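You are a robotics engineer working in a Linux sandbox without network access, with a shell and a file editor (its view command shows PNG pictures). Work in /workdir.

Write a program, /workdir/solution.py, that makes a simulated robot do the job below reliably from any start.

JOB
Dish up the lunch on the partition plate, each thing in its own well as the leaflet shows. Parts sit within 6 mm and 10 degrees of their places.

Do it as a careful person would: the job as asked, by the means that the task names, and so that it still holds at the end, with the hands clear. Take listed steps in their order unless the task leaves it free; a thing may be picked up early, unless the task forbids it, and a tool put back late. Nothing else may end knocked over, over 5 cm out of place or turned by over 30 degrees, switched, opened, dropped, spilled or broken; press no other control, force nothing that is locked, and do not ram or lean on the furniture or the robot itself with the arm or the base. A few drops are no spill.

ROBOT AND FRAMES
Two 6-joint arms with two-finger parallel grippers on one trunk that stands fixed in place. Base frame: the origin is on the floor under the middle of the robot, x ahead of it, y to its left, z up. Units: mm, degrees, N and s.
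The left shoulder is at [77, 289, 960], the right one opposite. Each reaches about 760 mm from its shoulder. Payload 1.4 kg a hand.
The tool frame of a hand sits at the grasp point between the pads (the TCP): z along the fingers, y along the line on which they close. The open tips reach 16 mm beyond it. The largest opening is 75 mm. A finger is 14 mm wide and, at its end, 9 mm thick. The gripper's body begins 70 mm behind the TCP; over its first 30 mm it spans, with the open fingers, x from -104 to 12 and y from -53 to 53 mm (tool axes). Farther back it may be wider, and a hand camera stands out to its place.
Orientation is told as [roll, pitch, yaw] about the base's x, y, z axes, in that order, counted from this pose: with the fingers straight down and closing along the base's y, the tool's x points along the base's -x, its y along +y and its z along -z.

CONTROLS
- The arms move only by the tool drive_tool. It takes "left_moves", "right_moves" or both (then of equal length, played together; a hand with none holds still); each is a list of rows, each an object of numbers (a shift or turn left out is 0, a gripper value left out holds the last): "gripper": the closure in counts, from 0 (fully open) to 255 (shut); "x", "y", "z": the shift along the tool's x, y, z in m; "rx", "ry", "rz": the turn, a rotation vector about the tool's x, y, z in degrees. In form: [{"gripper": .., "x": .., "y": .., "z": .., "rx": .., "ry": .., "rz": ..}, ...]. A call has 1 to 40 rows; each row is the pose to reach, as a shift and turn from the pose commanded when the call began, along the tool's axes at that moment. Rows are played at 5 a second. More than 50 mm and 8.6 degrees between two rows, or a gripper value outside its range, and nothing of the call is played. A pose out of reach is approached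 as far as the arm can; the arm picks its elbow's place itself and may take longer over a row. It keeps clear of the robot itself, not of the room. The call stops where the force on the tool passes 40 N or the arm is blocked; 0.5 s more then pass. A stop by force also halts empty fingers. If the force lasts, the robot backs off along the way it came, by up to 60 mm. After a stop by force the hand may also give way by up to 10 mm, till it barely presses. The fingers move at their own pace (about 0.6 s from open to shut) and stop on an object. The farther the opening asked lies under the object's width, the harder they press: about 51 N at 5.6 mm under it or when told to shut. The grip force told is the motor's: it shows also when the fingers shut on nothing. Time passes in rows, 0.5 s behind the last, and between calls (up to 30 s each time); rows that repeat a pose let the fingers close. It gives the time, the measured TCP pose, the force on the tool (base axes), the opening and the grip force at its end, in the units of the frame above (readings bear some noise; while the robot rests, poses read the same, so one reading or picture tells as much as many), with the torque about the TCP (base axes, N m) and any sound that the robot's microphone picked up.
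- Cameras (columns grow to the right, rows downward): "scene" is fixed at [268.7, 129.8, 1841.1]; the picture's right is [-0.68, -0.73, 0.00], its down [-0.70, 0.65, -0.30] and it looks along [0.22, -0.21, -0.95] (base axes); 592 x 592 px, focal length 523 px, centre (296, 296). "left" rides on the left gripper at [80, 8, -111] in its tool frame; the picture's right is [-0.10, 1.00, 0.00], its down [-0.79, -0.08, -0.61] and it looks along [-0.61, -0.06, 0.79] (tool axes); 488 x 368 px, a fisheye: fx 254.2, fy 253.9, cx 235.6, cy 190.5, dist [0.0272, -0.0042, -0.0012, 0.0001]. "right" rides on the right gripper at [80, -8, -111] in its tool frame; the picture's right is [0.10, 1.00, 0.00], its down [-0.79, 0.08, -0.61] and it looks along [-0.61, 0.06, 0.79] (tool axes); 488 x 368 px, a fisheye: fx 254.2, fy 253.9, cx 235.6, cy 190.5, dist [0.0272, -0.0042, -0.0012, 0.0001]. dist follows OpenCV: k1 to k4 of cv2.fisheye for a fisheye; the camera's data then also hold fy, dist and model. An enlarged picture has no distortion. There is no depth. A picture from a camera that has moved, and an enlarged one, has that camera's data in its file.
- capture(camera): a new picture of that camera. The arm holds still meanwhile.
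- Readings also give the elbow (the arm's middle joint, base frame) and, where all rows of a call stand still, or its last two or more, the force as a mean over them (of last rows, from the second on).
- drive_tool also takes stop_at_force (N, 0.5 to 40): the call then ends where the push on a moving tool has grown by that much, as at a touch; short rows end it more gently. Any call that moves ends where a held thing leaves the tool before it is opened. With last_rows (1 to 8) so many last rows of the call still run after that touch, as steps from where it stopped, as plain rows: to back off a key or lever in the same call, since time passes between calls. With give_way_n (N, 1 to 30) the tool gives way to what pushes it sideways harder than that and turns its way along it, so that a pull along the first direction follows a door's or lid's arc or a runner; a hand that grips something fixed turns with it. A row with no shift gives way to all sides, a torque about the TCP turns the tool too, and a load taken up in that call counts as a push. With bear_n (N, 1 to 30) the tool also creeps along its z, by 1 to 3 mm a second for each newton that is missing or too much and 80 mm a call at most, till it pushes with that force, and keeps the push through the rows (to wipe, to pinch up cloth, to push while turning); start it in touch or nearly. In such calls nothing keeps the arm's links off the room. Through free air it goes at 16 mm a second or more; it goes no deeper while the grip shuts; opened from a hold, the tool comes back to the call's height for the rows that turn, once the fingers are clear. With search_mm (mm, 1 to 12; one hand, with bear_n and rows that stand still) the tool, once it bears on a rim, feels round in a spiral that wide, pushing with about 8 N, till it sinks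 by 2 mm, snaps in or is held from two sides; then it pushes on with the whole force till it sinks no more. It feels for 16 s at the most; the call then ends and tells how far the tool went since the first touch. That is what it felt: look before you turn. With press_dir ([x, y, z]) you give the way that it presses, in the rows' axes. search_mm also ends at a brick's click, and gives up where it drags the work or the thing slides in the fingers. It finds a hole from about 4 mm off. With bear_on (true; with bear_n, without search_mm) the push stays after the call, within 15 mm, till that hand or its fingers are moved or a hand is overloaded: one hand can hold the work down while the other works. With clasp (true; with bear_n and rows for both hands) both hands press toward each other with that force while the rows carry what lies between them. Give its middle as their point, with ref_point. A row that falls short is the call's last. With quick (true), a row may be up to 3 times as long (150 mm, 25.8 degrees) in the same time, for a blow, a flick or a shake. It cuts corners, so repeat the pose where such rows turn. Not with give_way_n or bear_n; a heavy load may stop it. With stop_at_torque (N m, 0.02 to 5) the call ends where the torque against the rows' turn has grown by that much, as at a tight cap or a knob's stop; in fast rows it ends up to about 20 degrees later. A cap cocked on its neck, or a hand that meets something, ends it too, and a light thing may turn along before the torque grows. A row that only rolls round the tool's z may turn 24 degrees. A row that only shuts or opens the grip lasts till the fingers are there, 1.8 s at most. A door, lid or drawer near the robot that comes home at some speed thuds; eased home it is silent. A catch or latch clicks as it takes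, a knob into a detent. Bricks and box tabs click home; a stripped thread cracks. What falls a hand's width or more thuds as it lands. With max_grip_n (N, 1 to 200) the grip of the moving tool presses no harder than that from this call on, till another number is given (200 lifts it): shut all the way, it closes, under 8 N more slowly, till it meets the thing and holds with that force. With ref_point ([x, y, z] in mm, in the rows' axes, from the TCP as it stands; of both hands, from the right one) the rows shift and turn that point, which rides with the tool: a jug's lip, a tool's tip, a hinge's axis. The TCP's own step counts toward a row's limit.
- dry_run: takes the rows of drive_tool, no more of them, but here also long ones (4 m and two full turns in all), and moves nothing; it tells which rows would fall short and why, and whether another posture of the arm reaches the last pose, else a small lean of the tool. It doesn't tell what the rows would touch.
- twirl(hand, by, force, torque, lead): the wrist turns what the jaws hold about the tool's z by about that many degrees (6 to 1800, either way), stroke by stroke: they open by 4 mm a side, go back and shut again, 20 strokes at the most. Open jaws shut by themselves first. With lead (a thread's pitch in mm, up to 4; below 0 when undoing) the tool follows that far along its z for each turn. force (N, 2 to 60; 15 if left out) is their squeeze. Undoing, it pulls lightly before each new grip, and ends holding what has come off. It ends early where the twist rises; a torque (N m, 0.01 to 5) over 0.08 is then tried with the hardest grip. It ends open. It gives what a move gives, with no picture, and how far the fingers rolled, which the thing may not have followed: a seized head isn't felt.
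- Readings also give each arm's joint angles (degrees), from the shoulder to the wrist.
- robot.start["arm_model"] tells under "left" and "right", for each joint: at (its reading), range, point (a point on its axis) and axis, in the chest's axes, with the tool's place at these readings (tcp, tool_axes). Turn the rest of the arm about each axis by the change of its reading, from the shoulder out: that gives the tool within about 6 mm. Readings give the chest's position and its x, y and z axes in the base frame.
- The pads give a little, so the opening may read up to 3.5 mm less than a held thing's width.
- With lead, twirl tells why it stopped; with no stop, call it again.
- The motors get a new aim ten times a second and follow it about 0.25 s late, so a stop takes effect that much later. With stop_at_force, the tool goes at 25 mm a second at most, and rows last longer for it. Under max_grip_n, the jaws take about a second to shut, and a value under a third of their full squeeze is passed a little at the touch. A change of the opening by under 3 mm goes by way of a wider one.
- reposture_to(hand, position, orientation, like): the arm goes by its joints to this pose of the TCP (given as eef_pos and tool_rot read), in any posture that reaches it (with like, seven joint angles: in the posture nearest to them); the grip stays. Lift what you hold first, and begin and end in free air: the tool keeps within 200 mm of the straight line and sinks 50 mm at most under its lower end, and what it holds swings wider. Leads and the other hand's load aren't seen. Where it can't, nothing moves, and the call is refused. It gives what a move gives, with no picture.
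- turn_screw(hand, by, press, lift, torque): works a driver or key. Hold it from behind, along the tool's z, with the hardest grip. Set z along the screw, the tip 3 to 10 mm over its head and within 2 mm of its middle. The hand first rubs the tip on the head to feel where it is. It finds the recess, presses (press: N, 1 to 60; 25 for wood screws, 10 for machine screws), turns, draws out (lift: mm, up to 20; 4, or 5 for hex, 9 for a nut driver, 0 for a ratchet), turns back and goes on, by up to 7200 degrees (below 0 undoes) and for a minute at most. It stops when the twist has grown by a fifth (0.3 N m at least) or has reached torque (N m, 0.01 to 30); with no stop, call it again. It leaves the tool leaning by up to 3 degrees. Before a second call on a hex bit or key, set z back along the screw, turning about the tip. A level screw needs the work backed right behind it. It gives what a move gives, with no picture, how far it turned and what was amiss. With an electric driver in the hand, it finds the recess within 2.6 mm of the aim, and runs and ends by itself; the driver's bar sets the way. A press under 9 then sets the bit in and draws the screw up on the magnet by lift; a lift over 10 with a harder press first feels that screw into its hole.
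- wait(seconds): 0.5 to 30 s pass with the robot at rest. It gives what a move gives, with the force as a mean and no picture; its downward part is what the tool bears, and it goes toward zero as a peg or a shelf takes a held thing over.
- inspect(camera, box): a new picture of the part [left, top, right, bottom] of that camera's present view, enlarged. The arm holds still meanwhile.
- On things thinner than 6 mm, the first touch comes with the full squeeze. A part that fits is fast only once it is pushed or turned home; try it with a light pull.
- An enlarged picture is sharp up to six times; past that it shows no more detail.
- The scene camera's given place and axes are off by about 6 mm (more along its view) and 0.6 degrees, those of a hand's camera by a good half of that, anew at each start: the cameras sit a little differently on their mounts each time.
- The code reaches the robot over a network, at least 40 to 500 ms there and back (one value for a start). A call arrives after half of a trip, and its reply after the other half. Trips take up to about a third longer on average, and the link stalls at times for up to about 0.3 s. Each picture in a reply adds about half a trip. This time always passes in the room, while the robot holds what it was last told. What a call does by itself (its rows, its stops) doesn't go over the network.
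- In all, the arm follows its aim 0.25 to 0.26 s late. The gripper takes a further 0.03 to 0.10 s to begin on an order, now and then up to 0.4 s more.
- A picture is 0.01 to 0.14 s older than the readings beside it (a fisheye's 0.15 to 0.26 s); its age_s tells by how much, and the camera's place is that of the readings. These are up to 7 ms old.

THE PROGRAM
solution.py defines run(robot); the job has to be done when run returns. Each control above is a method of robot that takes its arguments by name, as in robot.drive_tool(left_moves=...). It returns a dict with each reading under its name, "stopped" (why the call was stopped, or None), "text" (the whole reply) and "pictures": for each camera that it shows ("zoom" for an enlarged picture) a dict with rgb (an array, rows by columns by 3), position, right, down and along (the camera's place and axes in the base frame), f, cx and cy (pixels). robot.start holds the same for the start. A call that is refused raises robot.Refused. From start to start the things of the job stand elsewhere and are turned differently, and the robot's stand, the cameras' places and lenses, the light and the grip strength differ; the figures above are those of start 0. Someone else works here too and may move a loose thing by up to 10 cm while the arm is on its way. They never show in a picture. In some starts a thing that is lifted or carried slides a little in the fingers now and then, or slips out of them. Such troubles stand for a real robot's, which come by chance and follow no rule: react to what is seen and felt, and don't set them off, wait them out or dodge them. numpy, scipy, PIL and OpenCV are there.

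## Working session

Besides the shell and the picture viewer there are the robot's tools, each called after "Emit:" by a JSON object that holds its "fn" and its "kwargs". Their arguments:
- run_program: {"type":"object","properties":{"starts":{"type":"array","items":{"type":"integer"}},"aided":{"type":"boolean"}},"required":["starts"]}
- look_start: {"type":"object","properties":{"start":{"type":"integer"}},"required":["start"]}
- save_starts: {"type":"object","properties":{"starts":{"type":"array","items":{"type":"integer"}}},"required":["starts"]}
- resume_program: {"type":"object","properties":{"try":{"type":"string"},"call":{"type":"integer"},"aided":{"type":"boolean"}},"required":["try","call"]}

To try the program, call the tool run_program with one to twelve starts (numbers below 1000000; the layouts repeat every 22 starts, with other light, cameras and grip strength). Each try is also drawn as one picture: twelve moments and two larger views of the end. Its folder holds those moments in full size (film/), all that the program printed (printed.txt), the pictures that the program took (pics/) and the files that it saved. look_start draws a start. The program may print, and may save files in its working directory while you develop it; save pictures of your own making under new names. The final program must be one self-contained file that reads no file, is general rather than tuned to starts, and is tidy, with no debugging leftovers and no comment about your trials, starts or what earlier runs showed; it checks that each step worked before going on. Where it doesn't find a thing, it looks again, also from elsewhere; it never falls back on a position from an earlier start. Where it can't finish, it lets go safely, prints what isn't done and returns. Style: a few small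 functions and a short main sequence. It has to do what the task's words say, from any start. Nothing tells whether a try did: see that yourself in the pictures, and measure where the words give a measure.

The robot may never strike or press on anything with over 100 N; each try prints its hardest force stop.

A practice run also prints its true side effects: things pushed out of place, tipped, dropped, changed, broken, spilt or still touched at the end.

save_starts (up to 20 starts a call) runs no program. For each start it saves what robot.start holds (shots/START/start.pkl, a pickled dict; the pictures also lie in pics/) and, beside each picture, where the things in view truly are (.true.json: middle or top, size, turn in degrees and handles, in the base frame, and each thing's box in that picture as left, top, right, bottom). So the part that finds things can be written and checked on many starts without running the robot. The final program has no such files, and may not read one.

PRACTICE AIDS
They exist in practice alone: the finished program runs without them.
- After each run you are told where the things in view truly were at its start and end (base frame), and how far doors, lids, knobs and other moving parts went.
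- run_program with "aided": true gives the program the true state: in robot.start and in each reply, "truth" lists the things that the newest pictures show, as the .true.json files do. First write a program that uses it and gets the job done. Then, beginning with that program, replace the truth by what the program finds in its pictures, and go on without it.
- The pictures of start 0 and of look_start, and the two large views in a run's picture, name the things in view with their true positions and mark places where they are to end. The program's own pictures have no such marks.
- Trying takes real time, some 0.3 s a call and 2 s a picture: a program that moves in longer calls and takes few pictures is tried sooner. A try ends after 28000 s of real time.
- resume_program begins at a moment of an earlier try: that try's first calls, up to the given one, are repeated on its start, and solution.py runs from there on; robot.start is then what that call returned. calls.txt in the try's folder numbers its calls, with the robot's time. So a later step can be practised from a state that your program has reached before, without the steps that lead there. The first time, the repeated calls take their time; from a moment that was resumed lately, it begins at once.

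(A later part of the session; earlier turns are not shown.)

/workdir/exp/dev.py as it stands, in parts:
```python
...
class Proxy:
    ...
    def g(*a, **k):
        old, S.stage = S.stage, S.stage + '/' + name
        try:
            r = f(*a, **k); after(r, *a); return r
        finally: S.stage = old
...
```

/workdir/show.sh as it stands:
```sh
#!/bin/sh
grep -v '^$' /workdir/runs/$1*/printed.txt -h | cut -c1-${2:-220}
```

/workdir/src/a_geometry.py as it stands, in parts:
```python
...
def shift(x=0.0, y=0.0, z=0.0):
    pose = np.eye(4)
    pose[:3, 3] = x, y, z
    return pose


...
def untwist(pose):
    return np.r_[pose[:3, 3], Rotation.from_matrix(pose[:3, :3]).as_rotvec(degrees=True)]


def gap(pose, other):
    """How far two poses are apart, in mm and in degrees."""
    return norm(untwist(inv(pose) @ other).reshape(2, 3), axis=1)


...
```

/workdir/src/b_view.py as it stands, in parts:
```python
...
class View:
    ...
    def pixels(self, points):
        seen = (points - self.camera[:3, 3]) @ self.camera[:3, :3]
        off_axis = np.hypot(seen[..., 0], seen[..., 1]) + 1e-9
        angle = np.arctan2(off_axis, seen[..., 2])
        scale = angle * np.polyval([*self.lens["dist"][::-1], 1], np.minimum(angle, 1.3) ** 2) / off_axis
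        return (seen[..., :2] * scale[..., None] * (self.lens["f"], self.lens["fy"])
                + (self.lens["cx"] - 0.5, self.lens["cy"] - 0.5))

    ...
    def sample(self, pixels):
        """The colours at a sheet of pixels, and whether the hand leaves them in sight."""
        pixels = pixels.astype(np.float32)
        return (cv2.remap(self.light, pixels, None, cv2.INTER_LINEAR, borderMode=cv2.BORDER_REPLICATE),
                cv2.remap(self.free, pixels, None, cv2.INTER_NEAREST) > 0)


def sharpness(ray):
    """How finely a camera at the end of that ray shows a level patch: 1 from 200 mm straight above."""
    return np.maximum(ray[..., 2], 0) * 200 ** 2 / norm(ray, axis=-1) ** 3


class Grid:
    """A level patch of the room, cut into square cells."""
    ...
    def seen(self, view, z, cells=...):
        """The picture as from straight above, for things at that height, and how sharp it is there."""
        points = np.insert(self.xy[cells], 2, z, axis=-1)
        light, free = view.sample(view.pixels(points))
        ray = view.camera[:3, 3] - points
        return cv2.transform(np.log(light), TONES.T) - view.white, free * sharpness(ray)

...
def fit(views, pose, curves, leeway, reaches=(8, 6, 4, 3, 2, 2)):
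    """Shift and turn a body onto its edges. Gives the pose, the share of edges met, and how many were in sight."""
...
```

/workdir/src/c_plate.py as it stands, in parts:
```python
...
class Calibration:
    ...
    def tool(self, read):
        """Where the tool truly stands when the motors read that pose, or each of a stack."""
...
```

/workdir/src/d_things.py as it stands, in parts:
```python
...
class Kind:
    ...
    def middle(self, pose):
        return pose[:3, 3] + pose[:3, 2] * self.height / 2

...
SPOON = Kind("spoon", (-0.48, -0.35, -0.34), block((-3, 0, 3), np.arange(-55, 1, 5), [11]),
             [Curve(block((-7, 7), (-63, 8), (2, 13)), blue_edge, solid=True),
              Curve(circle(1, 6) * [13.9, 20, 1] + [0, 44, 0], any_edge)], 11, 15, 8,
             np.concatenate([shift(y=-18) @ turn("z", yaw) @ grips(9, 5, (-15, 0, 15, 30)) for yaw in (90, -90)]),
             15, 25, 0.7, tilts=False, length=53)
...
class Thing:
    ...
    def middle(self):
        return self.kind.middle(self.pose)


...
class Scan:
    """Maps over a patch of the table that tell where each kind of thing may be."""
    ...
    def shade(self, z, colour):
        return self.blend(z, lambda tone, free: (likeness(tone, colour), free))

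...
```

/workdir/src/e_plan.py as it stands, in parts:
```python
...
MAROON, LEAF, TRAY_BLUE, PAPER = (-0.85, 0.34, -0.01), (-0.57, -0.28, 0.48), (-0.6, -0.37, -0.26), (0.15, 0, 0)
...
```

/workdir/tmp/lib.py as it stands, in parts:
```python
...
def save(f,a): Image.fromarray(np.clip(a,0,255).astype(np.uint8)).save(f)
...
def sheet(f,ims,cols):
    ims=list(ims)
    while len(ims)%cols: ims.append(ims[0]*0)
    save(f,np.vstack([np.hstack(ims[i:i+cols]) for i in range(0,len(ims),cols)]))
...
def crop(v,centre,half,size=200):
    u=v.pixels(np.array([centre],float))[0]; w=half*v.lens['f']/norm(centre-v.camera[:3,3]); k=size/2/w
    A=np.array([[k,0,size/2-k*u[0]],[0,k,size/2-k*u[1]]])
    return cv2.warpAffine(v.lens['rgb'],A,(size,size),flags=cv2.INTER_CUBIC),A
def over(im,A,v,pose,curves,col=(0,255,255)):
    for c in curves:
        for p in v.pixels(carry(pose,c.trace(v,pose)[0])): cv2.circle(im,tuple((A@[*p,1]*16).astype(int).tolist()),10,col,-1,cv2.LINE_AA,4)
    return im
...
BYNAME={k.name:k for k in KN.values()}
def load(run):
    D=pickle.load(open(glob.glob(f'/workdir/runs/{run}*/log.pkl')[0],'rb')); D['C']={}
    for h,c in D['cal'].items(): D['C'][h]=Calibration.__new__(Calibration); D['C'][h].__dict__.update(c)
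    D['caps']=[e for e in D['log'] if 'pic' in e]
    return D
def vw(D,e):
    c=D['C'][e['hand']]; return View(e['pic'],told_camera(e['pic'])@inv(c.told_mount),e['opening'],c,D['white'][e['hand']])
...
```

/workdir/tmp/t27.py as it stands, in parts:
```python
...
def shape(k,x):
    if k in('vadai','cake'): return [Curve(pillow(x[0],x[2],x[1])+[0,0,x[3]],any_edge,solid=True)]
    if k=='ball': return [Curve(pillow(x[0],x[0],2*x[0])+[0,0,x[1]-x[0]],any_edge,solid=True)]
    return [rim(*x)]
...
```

View /workdir/tmp/a.png

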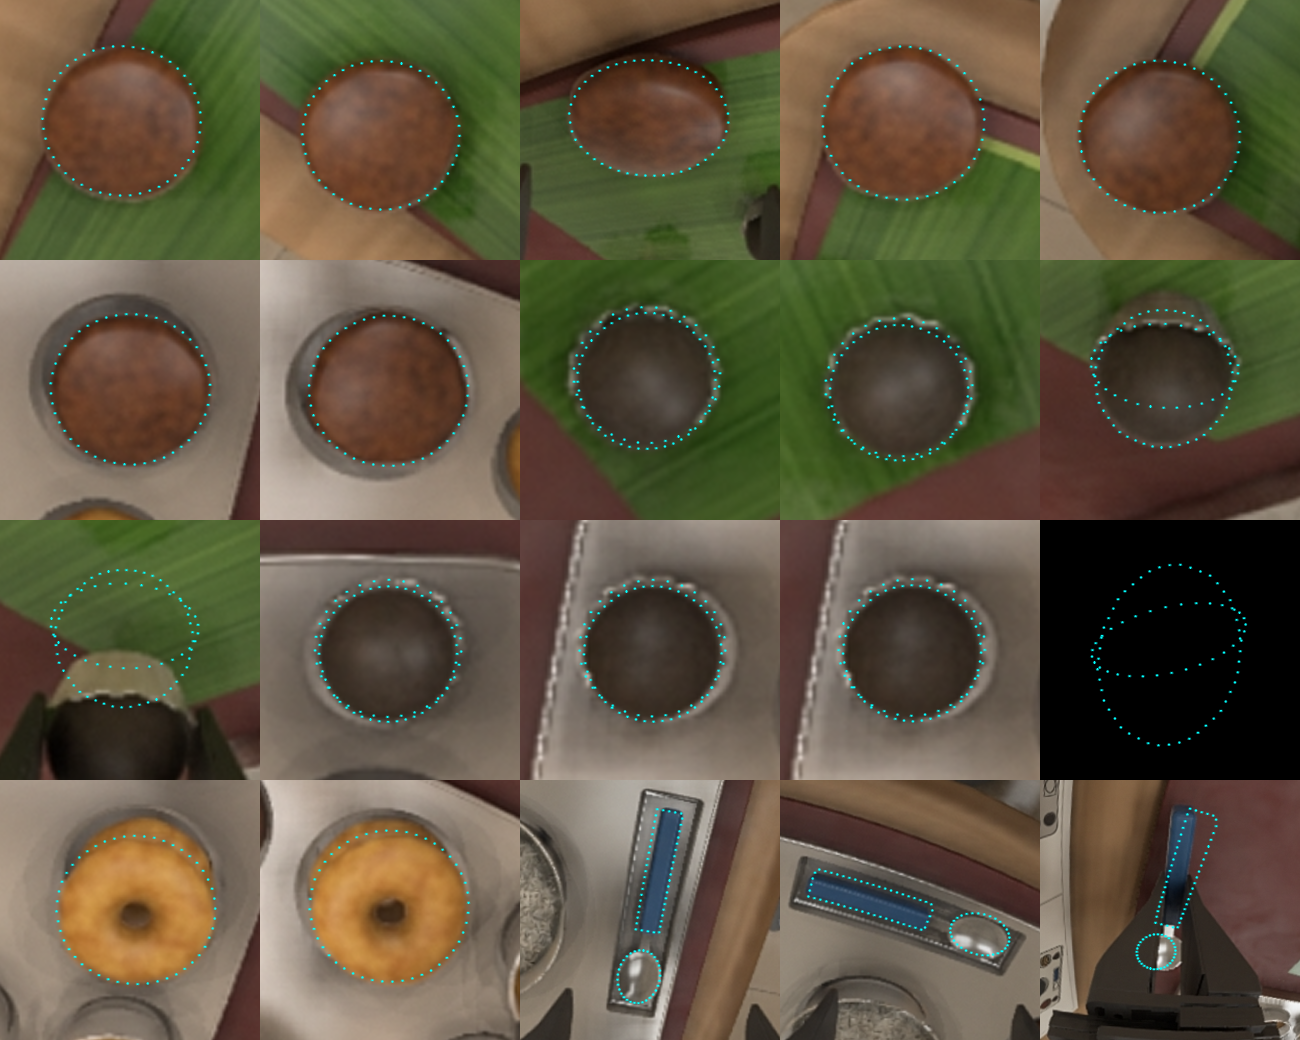

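```bash
cd /workdir && cat tmp/t29.py; echo; cat tmp/t27.py; echo; cat tmp/t28.py; ./show.sh 012 150 | grep -v 'hold\|!!' | head -90
```

```text
exec(open('tmp/lib.py').read())
D=load('012'); C=D['caps']; P0=[e for e in C if e['call']>64][0]['plate']; W=P0@inv(true_plate(C[0]['truth']))
ims=[]
def tile(call,key,half=45,n=2):
    E=[e for e in C if e['call']<=call]; E=[e for e,f in zip(E,E[1:]+[dict(call=0)]) if f['call']!=e['call']+1][-n:]
    V=[vw(D,e) for e in E]; T=truths(E[0],key); c=min((carry(W,np.array([t['centre']]))[0] for t in T),key=lambda c:norm(c-V[0].tool[:3,3]));k=KN[key]; p=shift(*c)@shift(z=-k.height/2)
    q,p2=examine(V,k,p); print(call,key,'%.2f'%q,k.middle(p2)-c,slant(p2).round(),'%.2f'%colour_match(V,k,p2),np.vstack([v.tones(carry(p2,k.patch)) for v in V]).mean(0),[round(fit([v],p2,k.curves,[8,8,1.5,.5,.5,.01])[1],2) for v in V])
    for v in V:
        im,A=crop(v,c,half,260); over(im,A,v,p2,k.curves); ims.append(im)
tile(1566,'cake',n=3); tile(1499,'cake'); tile(1525,'cake'); tile(1646,'ball',30); tile(1655,'ball',30,n=2);tile(1694,'ball',30); tile(1698,'ball',30); tile(1557,'vadai');tile(1642,'spoon',80); tile(1629,'spoon',80,1)
sheet('tmp/a.png',ims,5)

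exec(open('tmp/lib.py').read())
# shape fit against truth in plate-referenced views
D=load(sys.argv[1]); data={k:[] for k in KN}
for e in D['caps'][::1]:
    if e['plate'] is None or e['call']<64: continue
    v=vw(D,e); m=copy(v); m.free=v.free.copy()
    for n,p,_ in e['things']:
        if p is not None and norm(p[:3,3]-v.camera[:3,3])<450: m.hide(carry(p,BYNAME[n].body()),2)
    p,q,n=fit([m],e['plate'],PLATE_CURVES,[20,20,20,5,5,5])
    if q<.6 or n<150: continue
    W=p@inv(true_plate(e['truth']))
    for t in e['truth']:
        k=NAMES.get(t['name'][:5])
        if k and t['tilt']<=1:
            c=carry(W,np.array([t['centre']]))[0]
            if norm(c-v.camera[:3,3])<290 and norm(c[:2]-p[:2,3])<290:
                pose=W@shift(*t['centre'])@turn('z',t['yaw']+90)@shift(z=-t['size'][2]/2)
                if len(v.tones(carry(pose,circle(KN[k].radius,KN[k].face))))>20: data[k].append((v,pose))
def shape(k,x):
    if k in('vadai','cake'): return [Curve(pillow(x[0],x[2],x[1])+[0,0,x[3]],any_edge,solid=True)]
    if k=='ball': return [Curve(pillow(x[0],x[0],2*x[0])+[0,0,x[1]-x[0]],any_edge,solid=True)]
    return [rim(*x)]
X={'dal':[27.7,37],'rasam':[27.7,37],'greens':[27.7,37],'curd':[27.7,37],'tumbler':[28.2,74],'rice':[56.8,41],'spice':[28,25],'cashew':[28,25],'vadai':[26.5,19,11,0],'cake':[26.8,16,11,0],'ball':[15.6,16.6]}
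for k,x in X.items():
    L=data[k][::max(1,len(data[k])//40)]; x=np.array(x,float)
    if len(L)<3: print(k,len(L)); continue
    for it in range(5):
        A=[];b=[];w=[]
        for v,pose in L:
            pts,ac,off,cl=match_edges(v,pose,shape(k,x),3)
            if not len(pts): continue
            base=shape(k,x)[0].points; idx=norm(pts[:,None]-base,axis=2).argmin(1); J=[]
            for i in range(len(x)):
                d=shape(k,x+np.eye(len(x))[i]*.01)[0].points-base; J.append(((v.pixels(carry(pose,pts+d[idx]))-v.pixels(carry(pose,pts)))*ac).sum(1)*100)
            A.append(np.array(J).T); b.append(off[:,0]); w.append(cl[:,0])
        A,b,w=np.vstack(A),np.concatenate(b),np.concatenate(w); w=w/(1+(b/1.5)**2)
        x=x+np.linalg.solve(A.T*w@A+np.eye(len(x))*3,A.T*w@b)
    print(k,len(data[k]),x,'rms',np.sqrt(np.average(b**2,weights=w)).round(2))

exec(open('tmp/lib.py').read())
D=load(sys.argv[1]); a,b=map(int,sys.argv[2:4])
for e in D['log']:
    if a<=e['call']<=b:
        if 'pic' in e: print(e['call'],e['stage'],'capture'); continue
        h=[k for k in e['kw'] if 'moves' in k][0][:-6]; r=e['r']; rows=e['kw'][h+'_moves']
        print(e['call'],e['stage'],h,len(rows),'g',rows[0].get('gripper'),{k:v for k,v in e['kw'].items() if 'moves' not in k},'t%.1f'%r['clock'],r[h+'_eef_pos'],r[h+'_tool_rot'],'F',r[h+'_contact_force'],'w',r[h+'_grip_width'],r[h+'_grasp_force'],(r['stopped'] or '')[:70])
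[63 119s] sweep
[63 119s] plate [392.6  16.9 764.    0.    0.   -0.4] [('left', 12, array([-0.5, -0.7, -0.1, -1.6,  1. , -1.3])), ('right', 12, array([ 0.2, -1. ,  0.
    dal cup [385.2 388.1 770.3] tilt 0 err [0.1 1.1 1.3] true tilt 0
    rasam cup [243.2 278.  769.1] tilt 0 err [0.8 1.  0.1] true tilt 0
    greens cup [392.6 303.8 770.2] tilt 0 err [0.1 0.9 1.2] true tilt 0
    curd cup [290.8 422.4 768.7] tilt 0 err [ 1.5  2.7 -0.3] true tilt 0
    tumbler [ 447.7 -188.   783. ] tilt 10 err [-100.4 -433.9   -4. ] true tilt 0
    rice bowl [562.3 380.3 770.5] tilt 0 err [-0.7  0.5 -0.5] true tilt 0
    spice powder cup [ 483.4 -235.6  763. ] tilt 0 err [-2.5 -1.9  0. ] true tilt 0
    cashew cup None
    vadai [ 464.5 -330.   756. ] tilt 0 err [ 0.3 -2.5 -3. ] true tilt 0
    jaggery cake [ 251.  -392.8  754. ] tilt 10 err [ 2.2 -3.8 -4. ] true tilt 0
    vadai [ 319.4 -220.5  756.9] tilt 0 err [-1.6 -3.  -2.1] true tilt 0
    jaggery cake [ 345.5 -395.   756.8] tilt 10 err [ 0.8 -2.3 -1.2] true tilt 0
    spoon [ 564.2 -257.9  754.1] tilt 0 err [-1.5 -0.7 -2.9] true tilt 0
    sesame ball [ 318.1 -308.2  763. ] tilt 0 err [-1.2 -2.6 -3. ] true tilt 0
    sesame ball [ 400.4 -246.8  762. ] tilt 0 err [-1.4 -1.7 -4. ] true tilt 0
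[75 159s] located dal cup [385.1 389.6 772.8] tilt 0 err [-0.   2.5  3.8] true tilt 0 off 
[75 159s]   plan left [385.  390.3 790.6] [ -0. -20. -80.] well
[103 210s] located dal cup [489.3 160.8 778.2] tilt 4 err [-1.2  0.1  4.2] true tilt 0 off [-2.6 -0.9  6.6]
[103 210s]   plan left [490.3 160.7 795.7] [ 0.3 -5.8 -0.1] well
[128 249s] located dal cup [491.4 160.4 778.1] tilt 4 err [-1.4 -0.1  4. ] true tilt 0 off [-0.7 -1.1  6.3]
[128 249s]   plan left [492.3 160.3 795.5] [ 0.3 -5.9 -0.1] well
[155 292s] located dal cup [491.2 161.  778. ] tilt 4 err [-1.7 -0.1  3.8] true tilt 0 off [-1.  -1.1  6.2]
[155 292s]   plan left [491.9 160.5 795.5] [ -0.1  -6.2 -39.5] well
[179 330s] located dal cup [491.3 161.  778.3] tilt 5 err [-1.7  0.   4.2] true tilt 0 off [-1.  -1.   6.5]
[179 330s]   plan left [492.4 160.8 795.7] [ -0.1  -5.4 -10.1] well
[201 363s] located dal cup [491. 161. 779.] tilt 5 err [-1.9  0.   4.6] true tilt 0 off [-1.2 -1.   6.9]
[201 363s]   plan left [492.1 160.9 796.4] [ 0.3 -5.4 -0.1] well
[227 408s] located dal cup [490.9 161.2 778.3] tilt 4 err [-2.4  0.1  4.3] true tilt 0 off [-1.7 -0.9  6.6]
[227 408s]   plan left [491.7 161.2 795.8] [ -0.2  -6.1 -10. ] well
[251 445s] located dal cup [491.6 161.9 778.4] tilt 5 err [-2.5  0.5  4.4] true tilt 0 off [-0.9 -0.5  6.7]
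[251 445s]   plan left [492.7 161.8 795.8] [ -0.3  -5.5 -10. ] well
[274 481s] located rasam cup [241.6 278.1 774.6] tilt 5 err [-0.4  0.7  4.8] true tilt 0 off 
[274 481s]   plan left [243.2 278.  791.2] [ 0.4  5.4 -0. ] well
[299 527s] located rasam cup [489.2  89.6 777.3] tilt 3 err [-1.7 -0.3  3.8] true tilt 0 off [-3.  -0.3  6.1]
[299 527s]   plan left [489.8  90.3 795. ] [ -2.8 -18.7 -69.1] well
[327 563s] located rasam cup [490.8  88.3 777.4] tilt 3 err [-2.   0.6  3.8] true tilt 0 off [-1.4 -1.4  6.2]
[327 563s]   plan left [491.2  88.7 795.2] [ -1.9 -18.1 -69. ] well
[353 598s] located rasam cup [490.6  88.9 778.4] tilt 3 err [-2.1 -0.3  4.6] true tilt 0 off [-1.5 -1.3  6.9]
[353 598s]   plan left [491.1  89.1 796.1] [ -1.8 -17.4 -69. ] well
[380 634s] located rasam cup [490.6  88.7 777.7] tilt 3 err [-2.  -0.1  4.2] true tilt 0 off [-1.4 -1.1  6.5]
[380 634s]   plan left [491.3  89.2 795.5] [ -2.9 -18.3 -69.1] well
[408 669s] located rasam cup [491.9  87.5 775.6] tilt 0 err [-0.8 -0.5  2.7] true tilt 0 off [-0.1 -1.5  5. ]
[408 669s]   plan left [491.9  87.5 792.2] [  -0.   -0. -130.] well
[434 706s] located rasam cup [490.   89.5 778.3] tilt 3 err [-2.8  0.5  4.6] true tilt 0 off [-2.1 -0.5  7. ]
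[434 706s]   plan left [490.5  89.9 796. ] [ -2.1 -17.9 -68.9] well
[459 741s] located rasam cup [490.7  88.4 777.6] tilt 2 err [-1.5  0.4  4. ] true tilt 0 off [-1.8 -1.6  6.3]
[459 741s]   plan left [491.1  88.8 795.3] [ -1.8 -18.2 -69.1] well
[484 776s] located greens cup [391.3 304.3 774.5] tilt 6 err [-1.7 -0.4  4.9] true tilt 0 off 
[484 776s]   plan left [392.3 304.3 792.2] [ -0.2 -14.2   0.1] well
[508 815s] located greens cup [489.5  16.5 778.1] tilt 2 err [-2.5  1.5  4.2] true tilt 0 off [-1.9 -0.5  6.6]
[508 815s]   plan left [489.7  17.  795.8] [ -1.3 -22.9 -69.2] well
[536 850s] located greens cup [489.5  16.5 778. ] tilt 2 err [-2.4  1.4  4.4] true tilt 0 off [-1.8 -0.6  6.7]
[536 850s]   plan left [489.9  17.1 795.7] [ -2.1 -23.6 -69.5] well
[563 884s] located greens cup [489.8  17.6 778.6] tilt 3 err [-2.5  2.   4.7] true tilt 0 off [-1.8 -0.   7. ]
[563 884s]   plan left [490.1  18.  796.3] [ -1.6 -22.7 -69. ] well
[591 918s] located greens cup [490.1  15.9 777.3] tilt 2 err [-2.   1.   3.7] true tilt 0 off [-1.4 -1.   6. ]
[591 918s]   plan left [490.1  16.5 795. ] [ -0.8 -23.6 -69.5] well
[617 951s] located greens cup [489.9  16.8 778.3] tilt 3 err [-2.1  1.   4.6] true tilt 0 off [-1.4 -0.   6.9]
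[617 951s]   plan left [490.3  17.4 796. ] [ -2.4 -22.9 -59.1] well
[643 987s] located greens cup [489.4  16.6 777.9] tilt 2 err [-1.7  1.5  4.1] true tilt 0 off [-2.1 -0.5  6.4]
[643 987s]   plan left [489.6  16.9 795.6] [ -1.1 -22.9 -69.3] well
greens cup: stopped in row 8 (left hand): the held thing left the tool; the commanded pose is now the measured one
[663 1016s] located greens cup [488.8  17.9 778.6] tilt 3 err [-2.3  1.7  4.6] true tilt 0 off [-2.7  0.7  6.9]
[663 1016s]   plan left [489.2  18.3 796.3] [ -1.6 -22.6 -69. ] well
[692 1055s] located curd cup [288.5 421.6 774. ] tilt 4 err [-1.3  0.1  4.1] true tilt 0 off 
curd cup: no grip has room and is in reach
[698 1067s] located curd cup [288.1 421.8 774.2] tilt 5 err [-1.7  0.3  4.3] true tilt 0 off 
curd cup: no grip has room and is in reach
[704 1079s] located curd cup [288.  421.6 774.2] tilt 5 err [-1.8  0.2  4.3] true tilt 0 off 
curd cup: no grip has room and is in reach
[710 1092s] located curd cup [288.1 421.8 773.8] tilt 5 err [-1.8  0.3  3.8] true tilt 0 off 
curd cup: no grip has room and is in reach
[716 1104s] located curd cup [287.9 421.9 773.9] tilt 5 err [-1.9  0.4  3.9] true tilt 0 off 
curd cup: no grip has room and is in reach
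[722 1116s] located curd cup [287.9 421.8 774.4] tilt 5 err [-1.9  0.3  4.4] true tilt 0 off 
curd cup: no grip has room and is in reach
[728 1128s] located curd cup [287.9 421.9 774.2] tilt 6 err [-1.9  0.4  4.3] true tilt 0 off 
curd cup: no grip has room and is in reach
[734 1141s] located curd cup [287.8 421.9 774.4] tilt 6 err [-2.   0.4  4.4] true tilt 0 off 
curd cup: no grip has room and is in reach
[790 1259s] sweep
[830 1339s] sweep
[870 1424s] sweep
tumbler: it is not to be found
[929 1550s] sweep
[970 1640s] sweep
[1010 1730s] sweep
tumbler: it is not to be found
```

```bash
cd /workdir && ls runs/012_start8 runs/012_start8/film | head -40; ls shots | tr '\n' ' '; cat shots/8/pics/*scene.true.json 2>/dev/null | head -c 3500; ls shots/8 shots/8/pics
```

```text
runs/012_start8:
calls.txt
film
film.png
log.pkl
pics
printed.txt
solution.py

runs/012_start8/film:
00_0s.png
01_60s.png
02_168s.png
03_263s.png
04_508s.png
05_784s.png
06_1074s.png
07_1323s.png
08_1806s.png
09_2235s.png
10_2894s.png
11_3176s.png
0 1 10 11 12 13 14 15 16 17 18 19 2 3 4 5 6 7 8 9 {"time_s": 0.0, "things": [{"name": "partition plate", "centre": [390.0, 20.0, 757.0], "size": [360.0, 270.0, 14.0], "yaw": -90.0, "tilt": 0, "foot_top_z": [750.0, 764.0], "box": [188, 245, 403, 431]}, {"name": "dal cup", "centre": [380.0, 390.0, 769.0], "size": [57.0, 56.0, 38.0], "yaw": -90.0, "tilt": 0, "foot_top_z": [750.0, 788.0], "box": [97, 393, 130, 424]}, {"name": "rasam cup", "centre": [238.0, 279.0, 769.0], "size": [57.0, 56.0, 38.0], "yaw": -164.0, "tilt": 0, "foot_top_z": [750.0, 788.0]}, {"name": "greens cup", "centre": [388.0, 306.0, 769.0], "size": [57.0, 56.0, 38.0], "yaw": 60.0, "tilt": 0, "foot_top_z": [750.0, 788.0], "box": [139, 372, 170, 403]}, {"name": "curd cup", "centre": [284.0, 422.0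, 769.0], "size": [57.0, 56.0, 38.0], "yaw": 156.0, "tilt": 0, "foot_top_z": [750.0, 788.0], "box": [95, 448, 129, 481]}, {"name": "small tumbler", "centre": [544.0, 250.0, 787.0], "size": [58.0, 57.0, 75.0], "yaw": 163.0, "tilt": 0, "foot_top_z": [750.0, 825.0], "box": [137, 283, 172, 318]}, {"name": "rice bowl", "centre": [558.0, 384.0, 771.0], "size": [116.0, 113.0, 42.0], "yaw": -105.0, "tilt": 0, "foot_top_z": [750.0, 792.0], "box": [58, 292, 119, 350]}, {"name": "spice powder cup", "centre": [485.0, -230.0, 763.0], "size": [58.0, 57.0, 26.0], "yaw": -90.0, "tilt": 0, "foot_top_z": [750.0, 776.0], "box": [376, 232, 404, 260]}, {"name": "cashew cup", "centre": [479.0, -427.0, 759.0], "size": [58.0, 57.0, 26.0], "yaw": 23.0, "tilt": 16, "foot_top_z": [736.0, 782.0], "box": [462, 203, 490, 230]}, {"name": "vadai", "centre": [320.0, -215.0, 759.0], "size": [54.0, 51.0, 19.0], "yaw": -2.0, "tilt": 0, "foot_top_z": [750.0, 769.0], "box": [403, 310, 430, 336]}, {"name": "jaggery cake", "centre": [249.0, -387.0, 758.0], "size": [54.0, 54.0, 16.0], "yaw": 169.0, "tilt": 0, "foot_top_z": [750.0, 766.0], "box": [496, 309, 524, 336]}, {"name": "sesame ball", "centre": [319.0, -303.0, 766.0], "size": [34.0, 34.0, 32.0], "yaw": 24.0, "tilt": 0, "foot_top_z": [750.0, 782.0], "box": [448, 298, 465, 315]}, {"name": "vadai", "centre": [464.0, -324.0, 759.0], "size": [54.0, 51.0, 19.0], "yaw": -47.0, "tilt": 0, "foot_top_z": [750.0, 769.0], "box": [421, 228, 447, 253]}, {"name": "jaggery cake", "centre": [345.0, -390.0, 758.0], "size": [54.0, 54.0, 16.0], "yaw": 29.0, "tilt": 0, "foot_top_z": [750.0, 766.0], "box": [475, 267, 502, 293]}, {"name": "sesame ball", "centre": [401.0, -242.0, 766.0], "size": [34.0, 34.0, 32.0], "yaw": -99.0, "tilt": 0, "foot_top_z": [750.0, 782.0], "box": [403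, 273, 420, 289]}, {"name": "blue-handled spoon", "centre": [565.0, -253.0, 757.0], "size": [128.0, 28.0, 15.0], "yaw": -81.0, "tilt": 0, "foot_top_z": [750.0, 765.0], "box": [356, 195, 409, 228]}]}shots/8:
pics
start.pkl

shots/8/pics:
000_left.json
000_left.png
000_left.true.json
000_right.json
000_right.png
000_right.true.json
000_scene.json
000_scene.png
000_scene.true.json
```

View /workdir/runs/012_start8/film.png

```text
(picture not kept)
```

```bash
cd /workdir && export OMP_NUM_THREADS=1; time python3 tmp/t27.py 012
```

```text
dal 101 [27.47 37.91] rms 0.63
rasam 94 [27.52 37.67] rms 0.44
greens 59 [27.61 37.4 ] rms 0.47
curd 0
tumbler 33 [27.99 75.57] rms 0.44
rice 20 [56.83 41.33] rms 0.34
spice 40 [28.07 25.14] rms 0.55
cashew 17 [28.24 24.46] rms 0.5
vadai 46 [26.66 19.54 11.42  0.22] rms 0.5
cake 1
ball 43 [15.74 16.96] rms 0.85
real	0m50.073s
user	0m46.182s
sys	0m2.485s
```

```bash
cd /workdir && export OMP_NUM_THREADS=1; cat > tmp/t30.py <<'E'
exec(open('tmp/lib.py').read())
D=load('012')
print([ (untwist(b['pose']),b['half'],b['radius'],b['height']) for b in D['furniture']]); print(untwist(D['mat']['pose']),D['mat']['half'])
e=[e for e in D['caps'] if e['call']<=692][-1]
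for n,p,pl in e['things']: print(n,None if p is None else p[:3,3],pl)
print(json.load(open('shots/8/pics/000_left.true.json'))['things'][0])
print({t['name'] for e in D['caps'] for t in e['truth']})
E
python3 tmp/t30.py; cat tmp/t23.py; cat tmp/truth.py | head -30
```

```text
[(array([421.07, 547.2 ,   0.  ,   0.  ,   0.  ,  14.04]), array([168.09, 111.63]), 20, 798.0), (array([ 692.64, -225.2 ,  695.49,    0.04,   15.  ,   -0.33]), (40, 200), 20, 360), (array([0., 0., 0., 0., 0., 0.]), (2000, 2000), 100, 740.0)]
[409.97  10.43   0.     0.     0.    -0.33] [151.83 414.94]
dal cup [495.09 161.37 755.28] False
rasam cup [489.46  87.93 759.89] False
greens cup [492.05  17.99 751.71] False
curd cup [289.46 423.76 751.74] False
tumbler [ 442.31 -191.19  746.  ] False
rice bowl [562.34 380.33 749.47] False
spice powder cup [ 483.36 -235.56  750.45] False
cashew cup None False
vadai [ 464.52 -330.04  746.51] False
jaggery cake [ 250.74 -394.19  746.14] False
vadai [ 319.39 -220.55  747.42] False
jaggery cake [ 344.97 -396.24  748.9 ] False
spoon [ 564.23 -257.91  746.6 ] False
sesame ball [ 318.14 -308.17  747.04] False
sesame ball [ 400.41 -246.81  745.97] False
{'name': 'partition plate', 'centre': [390.0, 20.0, 757.0], 'size': [360.0, 270.0, 14.0], 'yaw': -90.0, 'tilt': 0, 'foot_top_z': [750.0, 764.0], 'box': [40, 29, 332, 212]}
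{'small tumbler', 'greens cup', 'blue-handled spoon', 'orange t-shirt', 'curd cup', 'jaggery cake', 'lunch plate leaflet', 'partition plate', 'checked towel', 'blue plastic basin', 'rasam cup', 'cashew cup', 'maroon board', 'rice bowl', 'dal cup', 'sesame ball', 'vadai', 'spice powder cup'}
# planner feasibility on true layouts
exec(open('tmp/lib.py').read())
from types import SimpleNamespace as NS
KN={'dal':DAL,'rasam':RASAM,'greens':GREENS,'curd':CURD,'tumbler':TUMBLER,'rice':RICE,'spice':SPICE,'cashew':CASHEW,'vadai':VADAI,'cake':CAKE,'ball':BALL,'spoon':SPOON}
def angles(T): return Rotation.from_matrix((T @ DOWN)[:3, :3]).as_euler('xyz', degrees=True).round().astype(int)
def world(s):
    st=pickle.load(open(f'shots/{s}/start.pkl','rb')); T=Table(NS(start=st)); TR={}
    for c in ['scene','left','right']:
        for t in json.load(open(f'shots/{s}/pics/000_{c}.true.json'))['things']: TR[(t['name'],tuple(t['centre']))]=t
    TR=list(TR.values()); T.plate=true_plate(TR); px,py=T.plate[:2,3]
    if s in(1,9): px,py=390,(70 if s==1 else -30)
    mat=np.array([px+20,py]); T.furniture=[slab(740),Box(shift(px+60,py+450+140),(190,120),20,798),Box(shift(px+235,py-220,740)@turn('y',15)@shift(60,0,-30),(40,200),20,360)]
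    for t in TR:
        if 'plate' in t['name']: continue
        k=KN[NAMES[t['name'][:5]]]; x=[x for x in T.things if x.kind is k and x.pose is None][0]; c=np.array(t['centre'])
        if t['tilt']>60: R=turn('z',t['yaw']+(90 if abs(wrap(t['yaw']+90))<90 else -90) if s else -43+43)@turn('y',86)
        elif t['tilt']:
            d=(c[:2]-mat)/[175,430]; R=turn('z',(0 if d[0]>0 else 180) if abs(d[0])>abs(d[1]) else (90 if d[1]>0 else -90))@turn('y',t['tilt'])
        else: R=turn('z',t['yaw']+90)
        x.pose=shift(*c)@R@shift(z=-k.height/2)
    return T
if __name__=='__main__':
  for s in map(int,sys.argv[1:]):
    T=world(s); out=[]; t0=time.time()
    for x in T.things:
        o=x.kind.name[:5]
        for leg in range(4):
            try: arm,tool,place=plan(T,x)
            except Mishap as m: o+=' FAIL'; break
            hold=inv(x.pose)@tool; B=T.boxes(but=x); c0=effort(arm,tool[None],x.kind.opening(),B)[0]
            (t2,),(c,)=grip_costs(arm,x.kind,T.plate@place,hold[None],T,B)
            if c0+c>7 or place is not x.well or leg: o+=f" {arm.hand[0]}{angles(tool)}{c0:.0f}>{angles(t2)}{c:.0f}"
            x.pose=T.plate@place
            if place is x.well: break
        x.pose=T.plate@x.well
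        if len(o)>5: out.append(o)
    print(s,'%.0fs'%(time.time()-t0),'\n    '.join(out))
import json
for s in range(20):
    T={}
    for c in ['scene','left','right']:
        for t in json.load(open(f'shots/{s}/pics/000_{c}.true.json'))['things']:
            T[(t['name'],tuple(t['centre']))]=t
    print('---',s,len(T))
    print('; '.join(f"{k[0][:8]} {int(t['centre'][0])},{int(t['centre'][1])},{int(t['foot_top_z'][0])}"+(f" y{t['yaw']:.0f}" if k[0][:3] in('par','blu','sma') else '')+(f" t{t['tilt']}" if t['tilt'] else '') for k,t in sorted(T.items())))
```

```bash
cd /workdir && export OMP_NUM_THREADS=1; cat > tmp/t30.py <<'E'
exec(open('tmp/lib.py').read())
D=load('012')
print({t['name']:(t['centre'],t['size'],t['yaw'],t['foot_top_z']) for e in D['caps'] for t in e['truth'] if t['name'][:5] in('blue ','maroo','lunch','orang','check')})
V=[vw(D,e) for e in D['caps'] if 'sweep' in e['stage'] and e['call']<=63]
print(len(V))
scan=Scan(V,Grid((150,-650),(930,760)))
def mosaic(z):
    tot=np.zeros((*scan.grid.xy.shape[:2],3)); w=np.zeros(scan.grid.xy.shape[:2])
    for v in V:
        pts=np.insert(scan.grid.xy,2,z,axis=-1); l,f=v.sample(v.pixels(pts)); s=(f*sharpness(v.camera[:3,3]-pts))**4
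        tot+=l*s[...,None]; w+=s
    return tot/(w[...,None]+1e-12)-15
a=mosaic(785); b=scan.shade(785,TRAY_BLUE)
m=np.repeat((b>0.2)[...,None]*128+b[...,None]*127,3,2)
im=np.vstack([a[::-1,::-1],m[::-1,::-1]]); save('tmp/a.png',cv2.resize(im,None,fx=2,fy=2))
E
python3 tmp/t30.py
```

```text
Traceback (most recent call last):
  File "/workdir/tmp/t30.py", line 3, in <module>
    print({t['name']:(t['centre'],t['size'],t['yaw'],t['foot_top_z']) for e in D['caps'] for t in e['truth'] if t['name'][:5] in('blue ','maroo','lunch','orang','check')})
                                  ~^^^^^^^^
KeyError: 'size'
```

```bash
cd /workdir && export OMP_NUM_THREADS=1; sed -i "s/(t\['centre'\],t\['size'\],t\['yaw'\],t\['foot_top_z'\])/{k:v for k,v in t.items() if k not in('name','box')}/" tmp/t30.py; python3 tmp/t30.py
```

```text
{'maroon board': {'centre': [410.0, 20.0, 745.0], 'size': [860.0, 350.0, 10.0], 'yaw': -90.0, 'tilt': 0, 'foot_top_z': [740.0, 750.0]}, 'checked towel': {'centre': [543.0, 615.0, 769.0], 'corners': [[463.0, 715.0, 749.0], [548.0, 501.0, 754.0], [588.0, 516.0, 751.0], [529.0, 715.0, 751.0]], 'top_z': 813.0}, 'orange t-shirt': {'centre': [339.0, 612.0, 778.0], 'corners': [[245.0, 678.0, 747.0], [310.0, 518.0, 746.0], [427.0, 548.0, 770.0], [368.0, 706.0, 746.0]], 'top_z': 866.0}, 'lunch plate leaflet': {'centre': [738.0, -214.0, 873.0], 'size': [420.0, 193.0, 265.0], 'yaw': -89.0, 'tilt': 0, 'foot_top_z': [740.0, 1005.0]}, 'blue plastic basin': {'centre': [445.0, 607.0, 765.0], 'size': [266.0, 420.0, 50.0], 'yaw': -90.0, 'tilt': 0, 'foot_top_z': [740.0, 790.0]}}
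12
```

View /workdir/tmp/a.png

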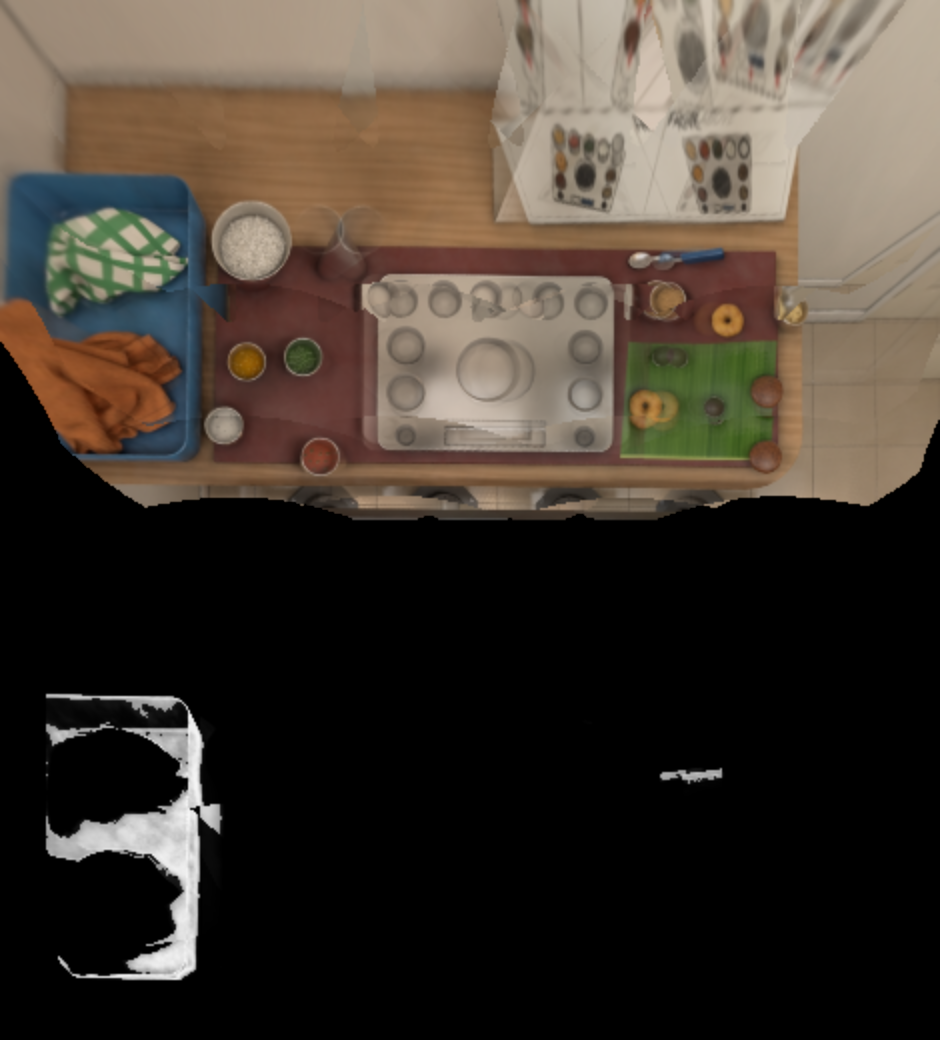

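```bash
cd /workdir && export OMP_NUM_THREADS=1; cat > tmp/t31.py <<'E'
exec(open('tmp/lib.py').read())
D=load(sys.argv[1]); names=sys.argv[2].split(','); mx=int(sys.argv[3]); ims=[]; C=D['caps']; seen={}
for e,f in zip(C,C[1:]+[dict(call=0)]):
    if f['call']==e['call']+1 or e['hand'] not in e['holds']: continue
    n,hold=e['holds'][e['hand']]; k=BYNAME[n]
    if n[:4] not in names or seen.get(n,0)>=mx: continue
    seen[n]=seen.get(n,0)+1
    v=vw(D,e); g=v.tool@inv(hold)
    leeway = [6, 6, 4, 3, 0.01, 6] if k is SPOON else [6, 6, 6, 8, 8, 0.01] if k.tilts else [6, 6, 6, .01, .01, .01]
    p,q,cnt=fit([v],g,k.curves,leeway)
    im,A=crop(v,k.middle(g),max(k.radius+k.length*.7,25)*1.45,250); over(im,A,v,g,k.curves,(255,0,0)); over(im,A,v,p,k.curves); ims.append(im)
    print(e['call'],n,e['stage'],'w',e['opening'],'q %.2f'%q,cnt,'moved',(inv(v.tool)@p@shift(z=k.height/2))[:3,3]-(inv(v.tool)@g@shift(z=k.height/2))[:3,3],gap(p,g)[1].round(1))
sheet('tmp/a.png',ims,5)
E
python3 tmp/t31.py 012 sesa,spoo,jagg,rice,tumb 4
```

```text
1052 tumbler /pick w 56.8 q 0.63 36 moved [-2.97 -0.22  5.37] 0.3
1054 tumbler /put w 56.8 q 0.70 36 moved [-0.77  0.43  2.28] 2.1
1085 rice bowl /pick w 0.7 q 0.65 70 moved [-2.02  0.38  3.03] 5.0
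1112 rice bowl /pick w 2.5 q 0.76 72 moved [1.08 1.34 2.27] 4.6
1115 rice bowl /put w 2.5 q 0.52 72 moved [-0.05  0.02  0.89] 0.2
1117 rice bowl /put w 2.5 q 0.47 72 moved [-0.04 -0.15  0.3 ] 0.1
1509 jaggery cake /pick w 51.7 q 0.73 33 moved [ 1.02 -0.08 -1.43] 2.8
1512 jaggery cake /put w 51.7 q 0.86 32 moved [ 0.22 -0.13 -0.67] 0.6
1514 jaggery cake /put w 51.7 q 0.81 32 moved [-0.35 -0.12  0.56] 0.9
1629 spoon /pick w 11.0 q 0.34 24 moved [-0.96  0.93  0.27] 0.2
1632 spoon /put w 11.0 q 0.38 24 moved [-0.9  -0.84  0.38] 0.2
1634 spoon /put w 11.0 q 0.38 24 moved [-0.2  -0.07  0.09] 0.1
1655 sesame ball /pick w 31.6 q 0.41 40 moved [ 6.72 -1.03 -7.79] 0.0
1678 sesame ball /pick w 31.4 q 0.44 41 moved [0.2  0.52 1.75] 0.0
1681 sesame ball /put w 31.4 q 0.44 41 moved [ 0.56 -0.24 -0.81] 0.0
1683 sesame ball /put w 31.4 q 0.48 41 moved [ 0.02 -0.08 -0.08] 0.0
```

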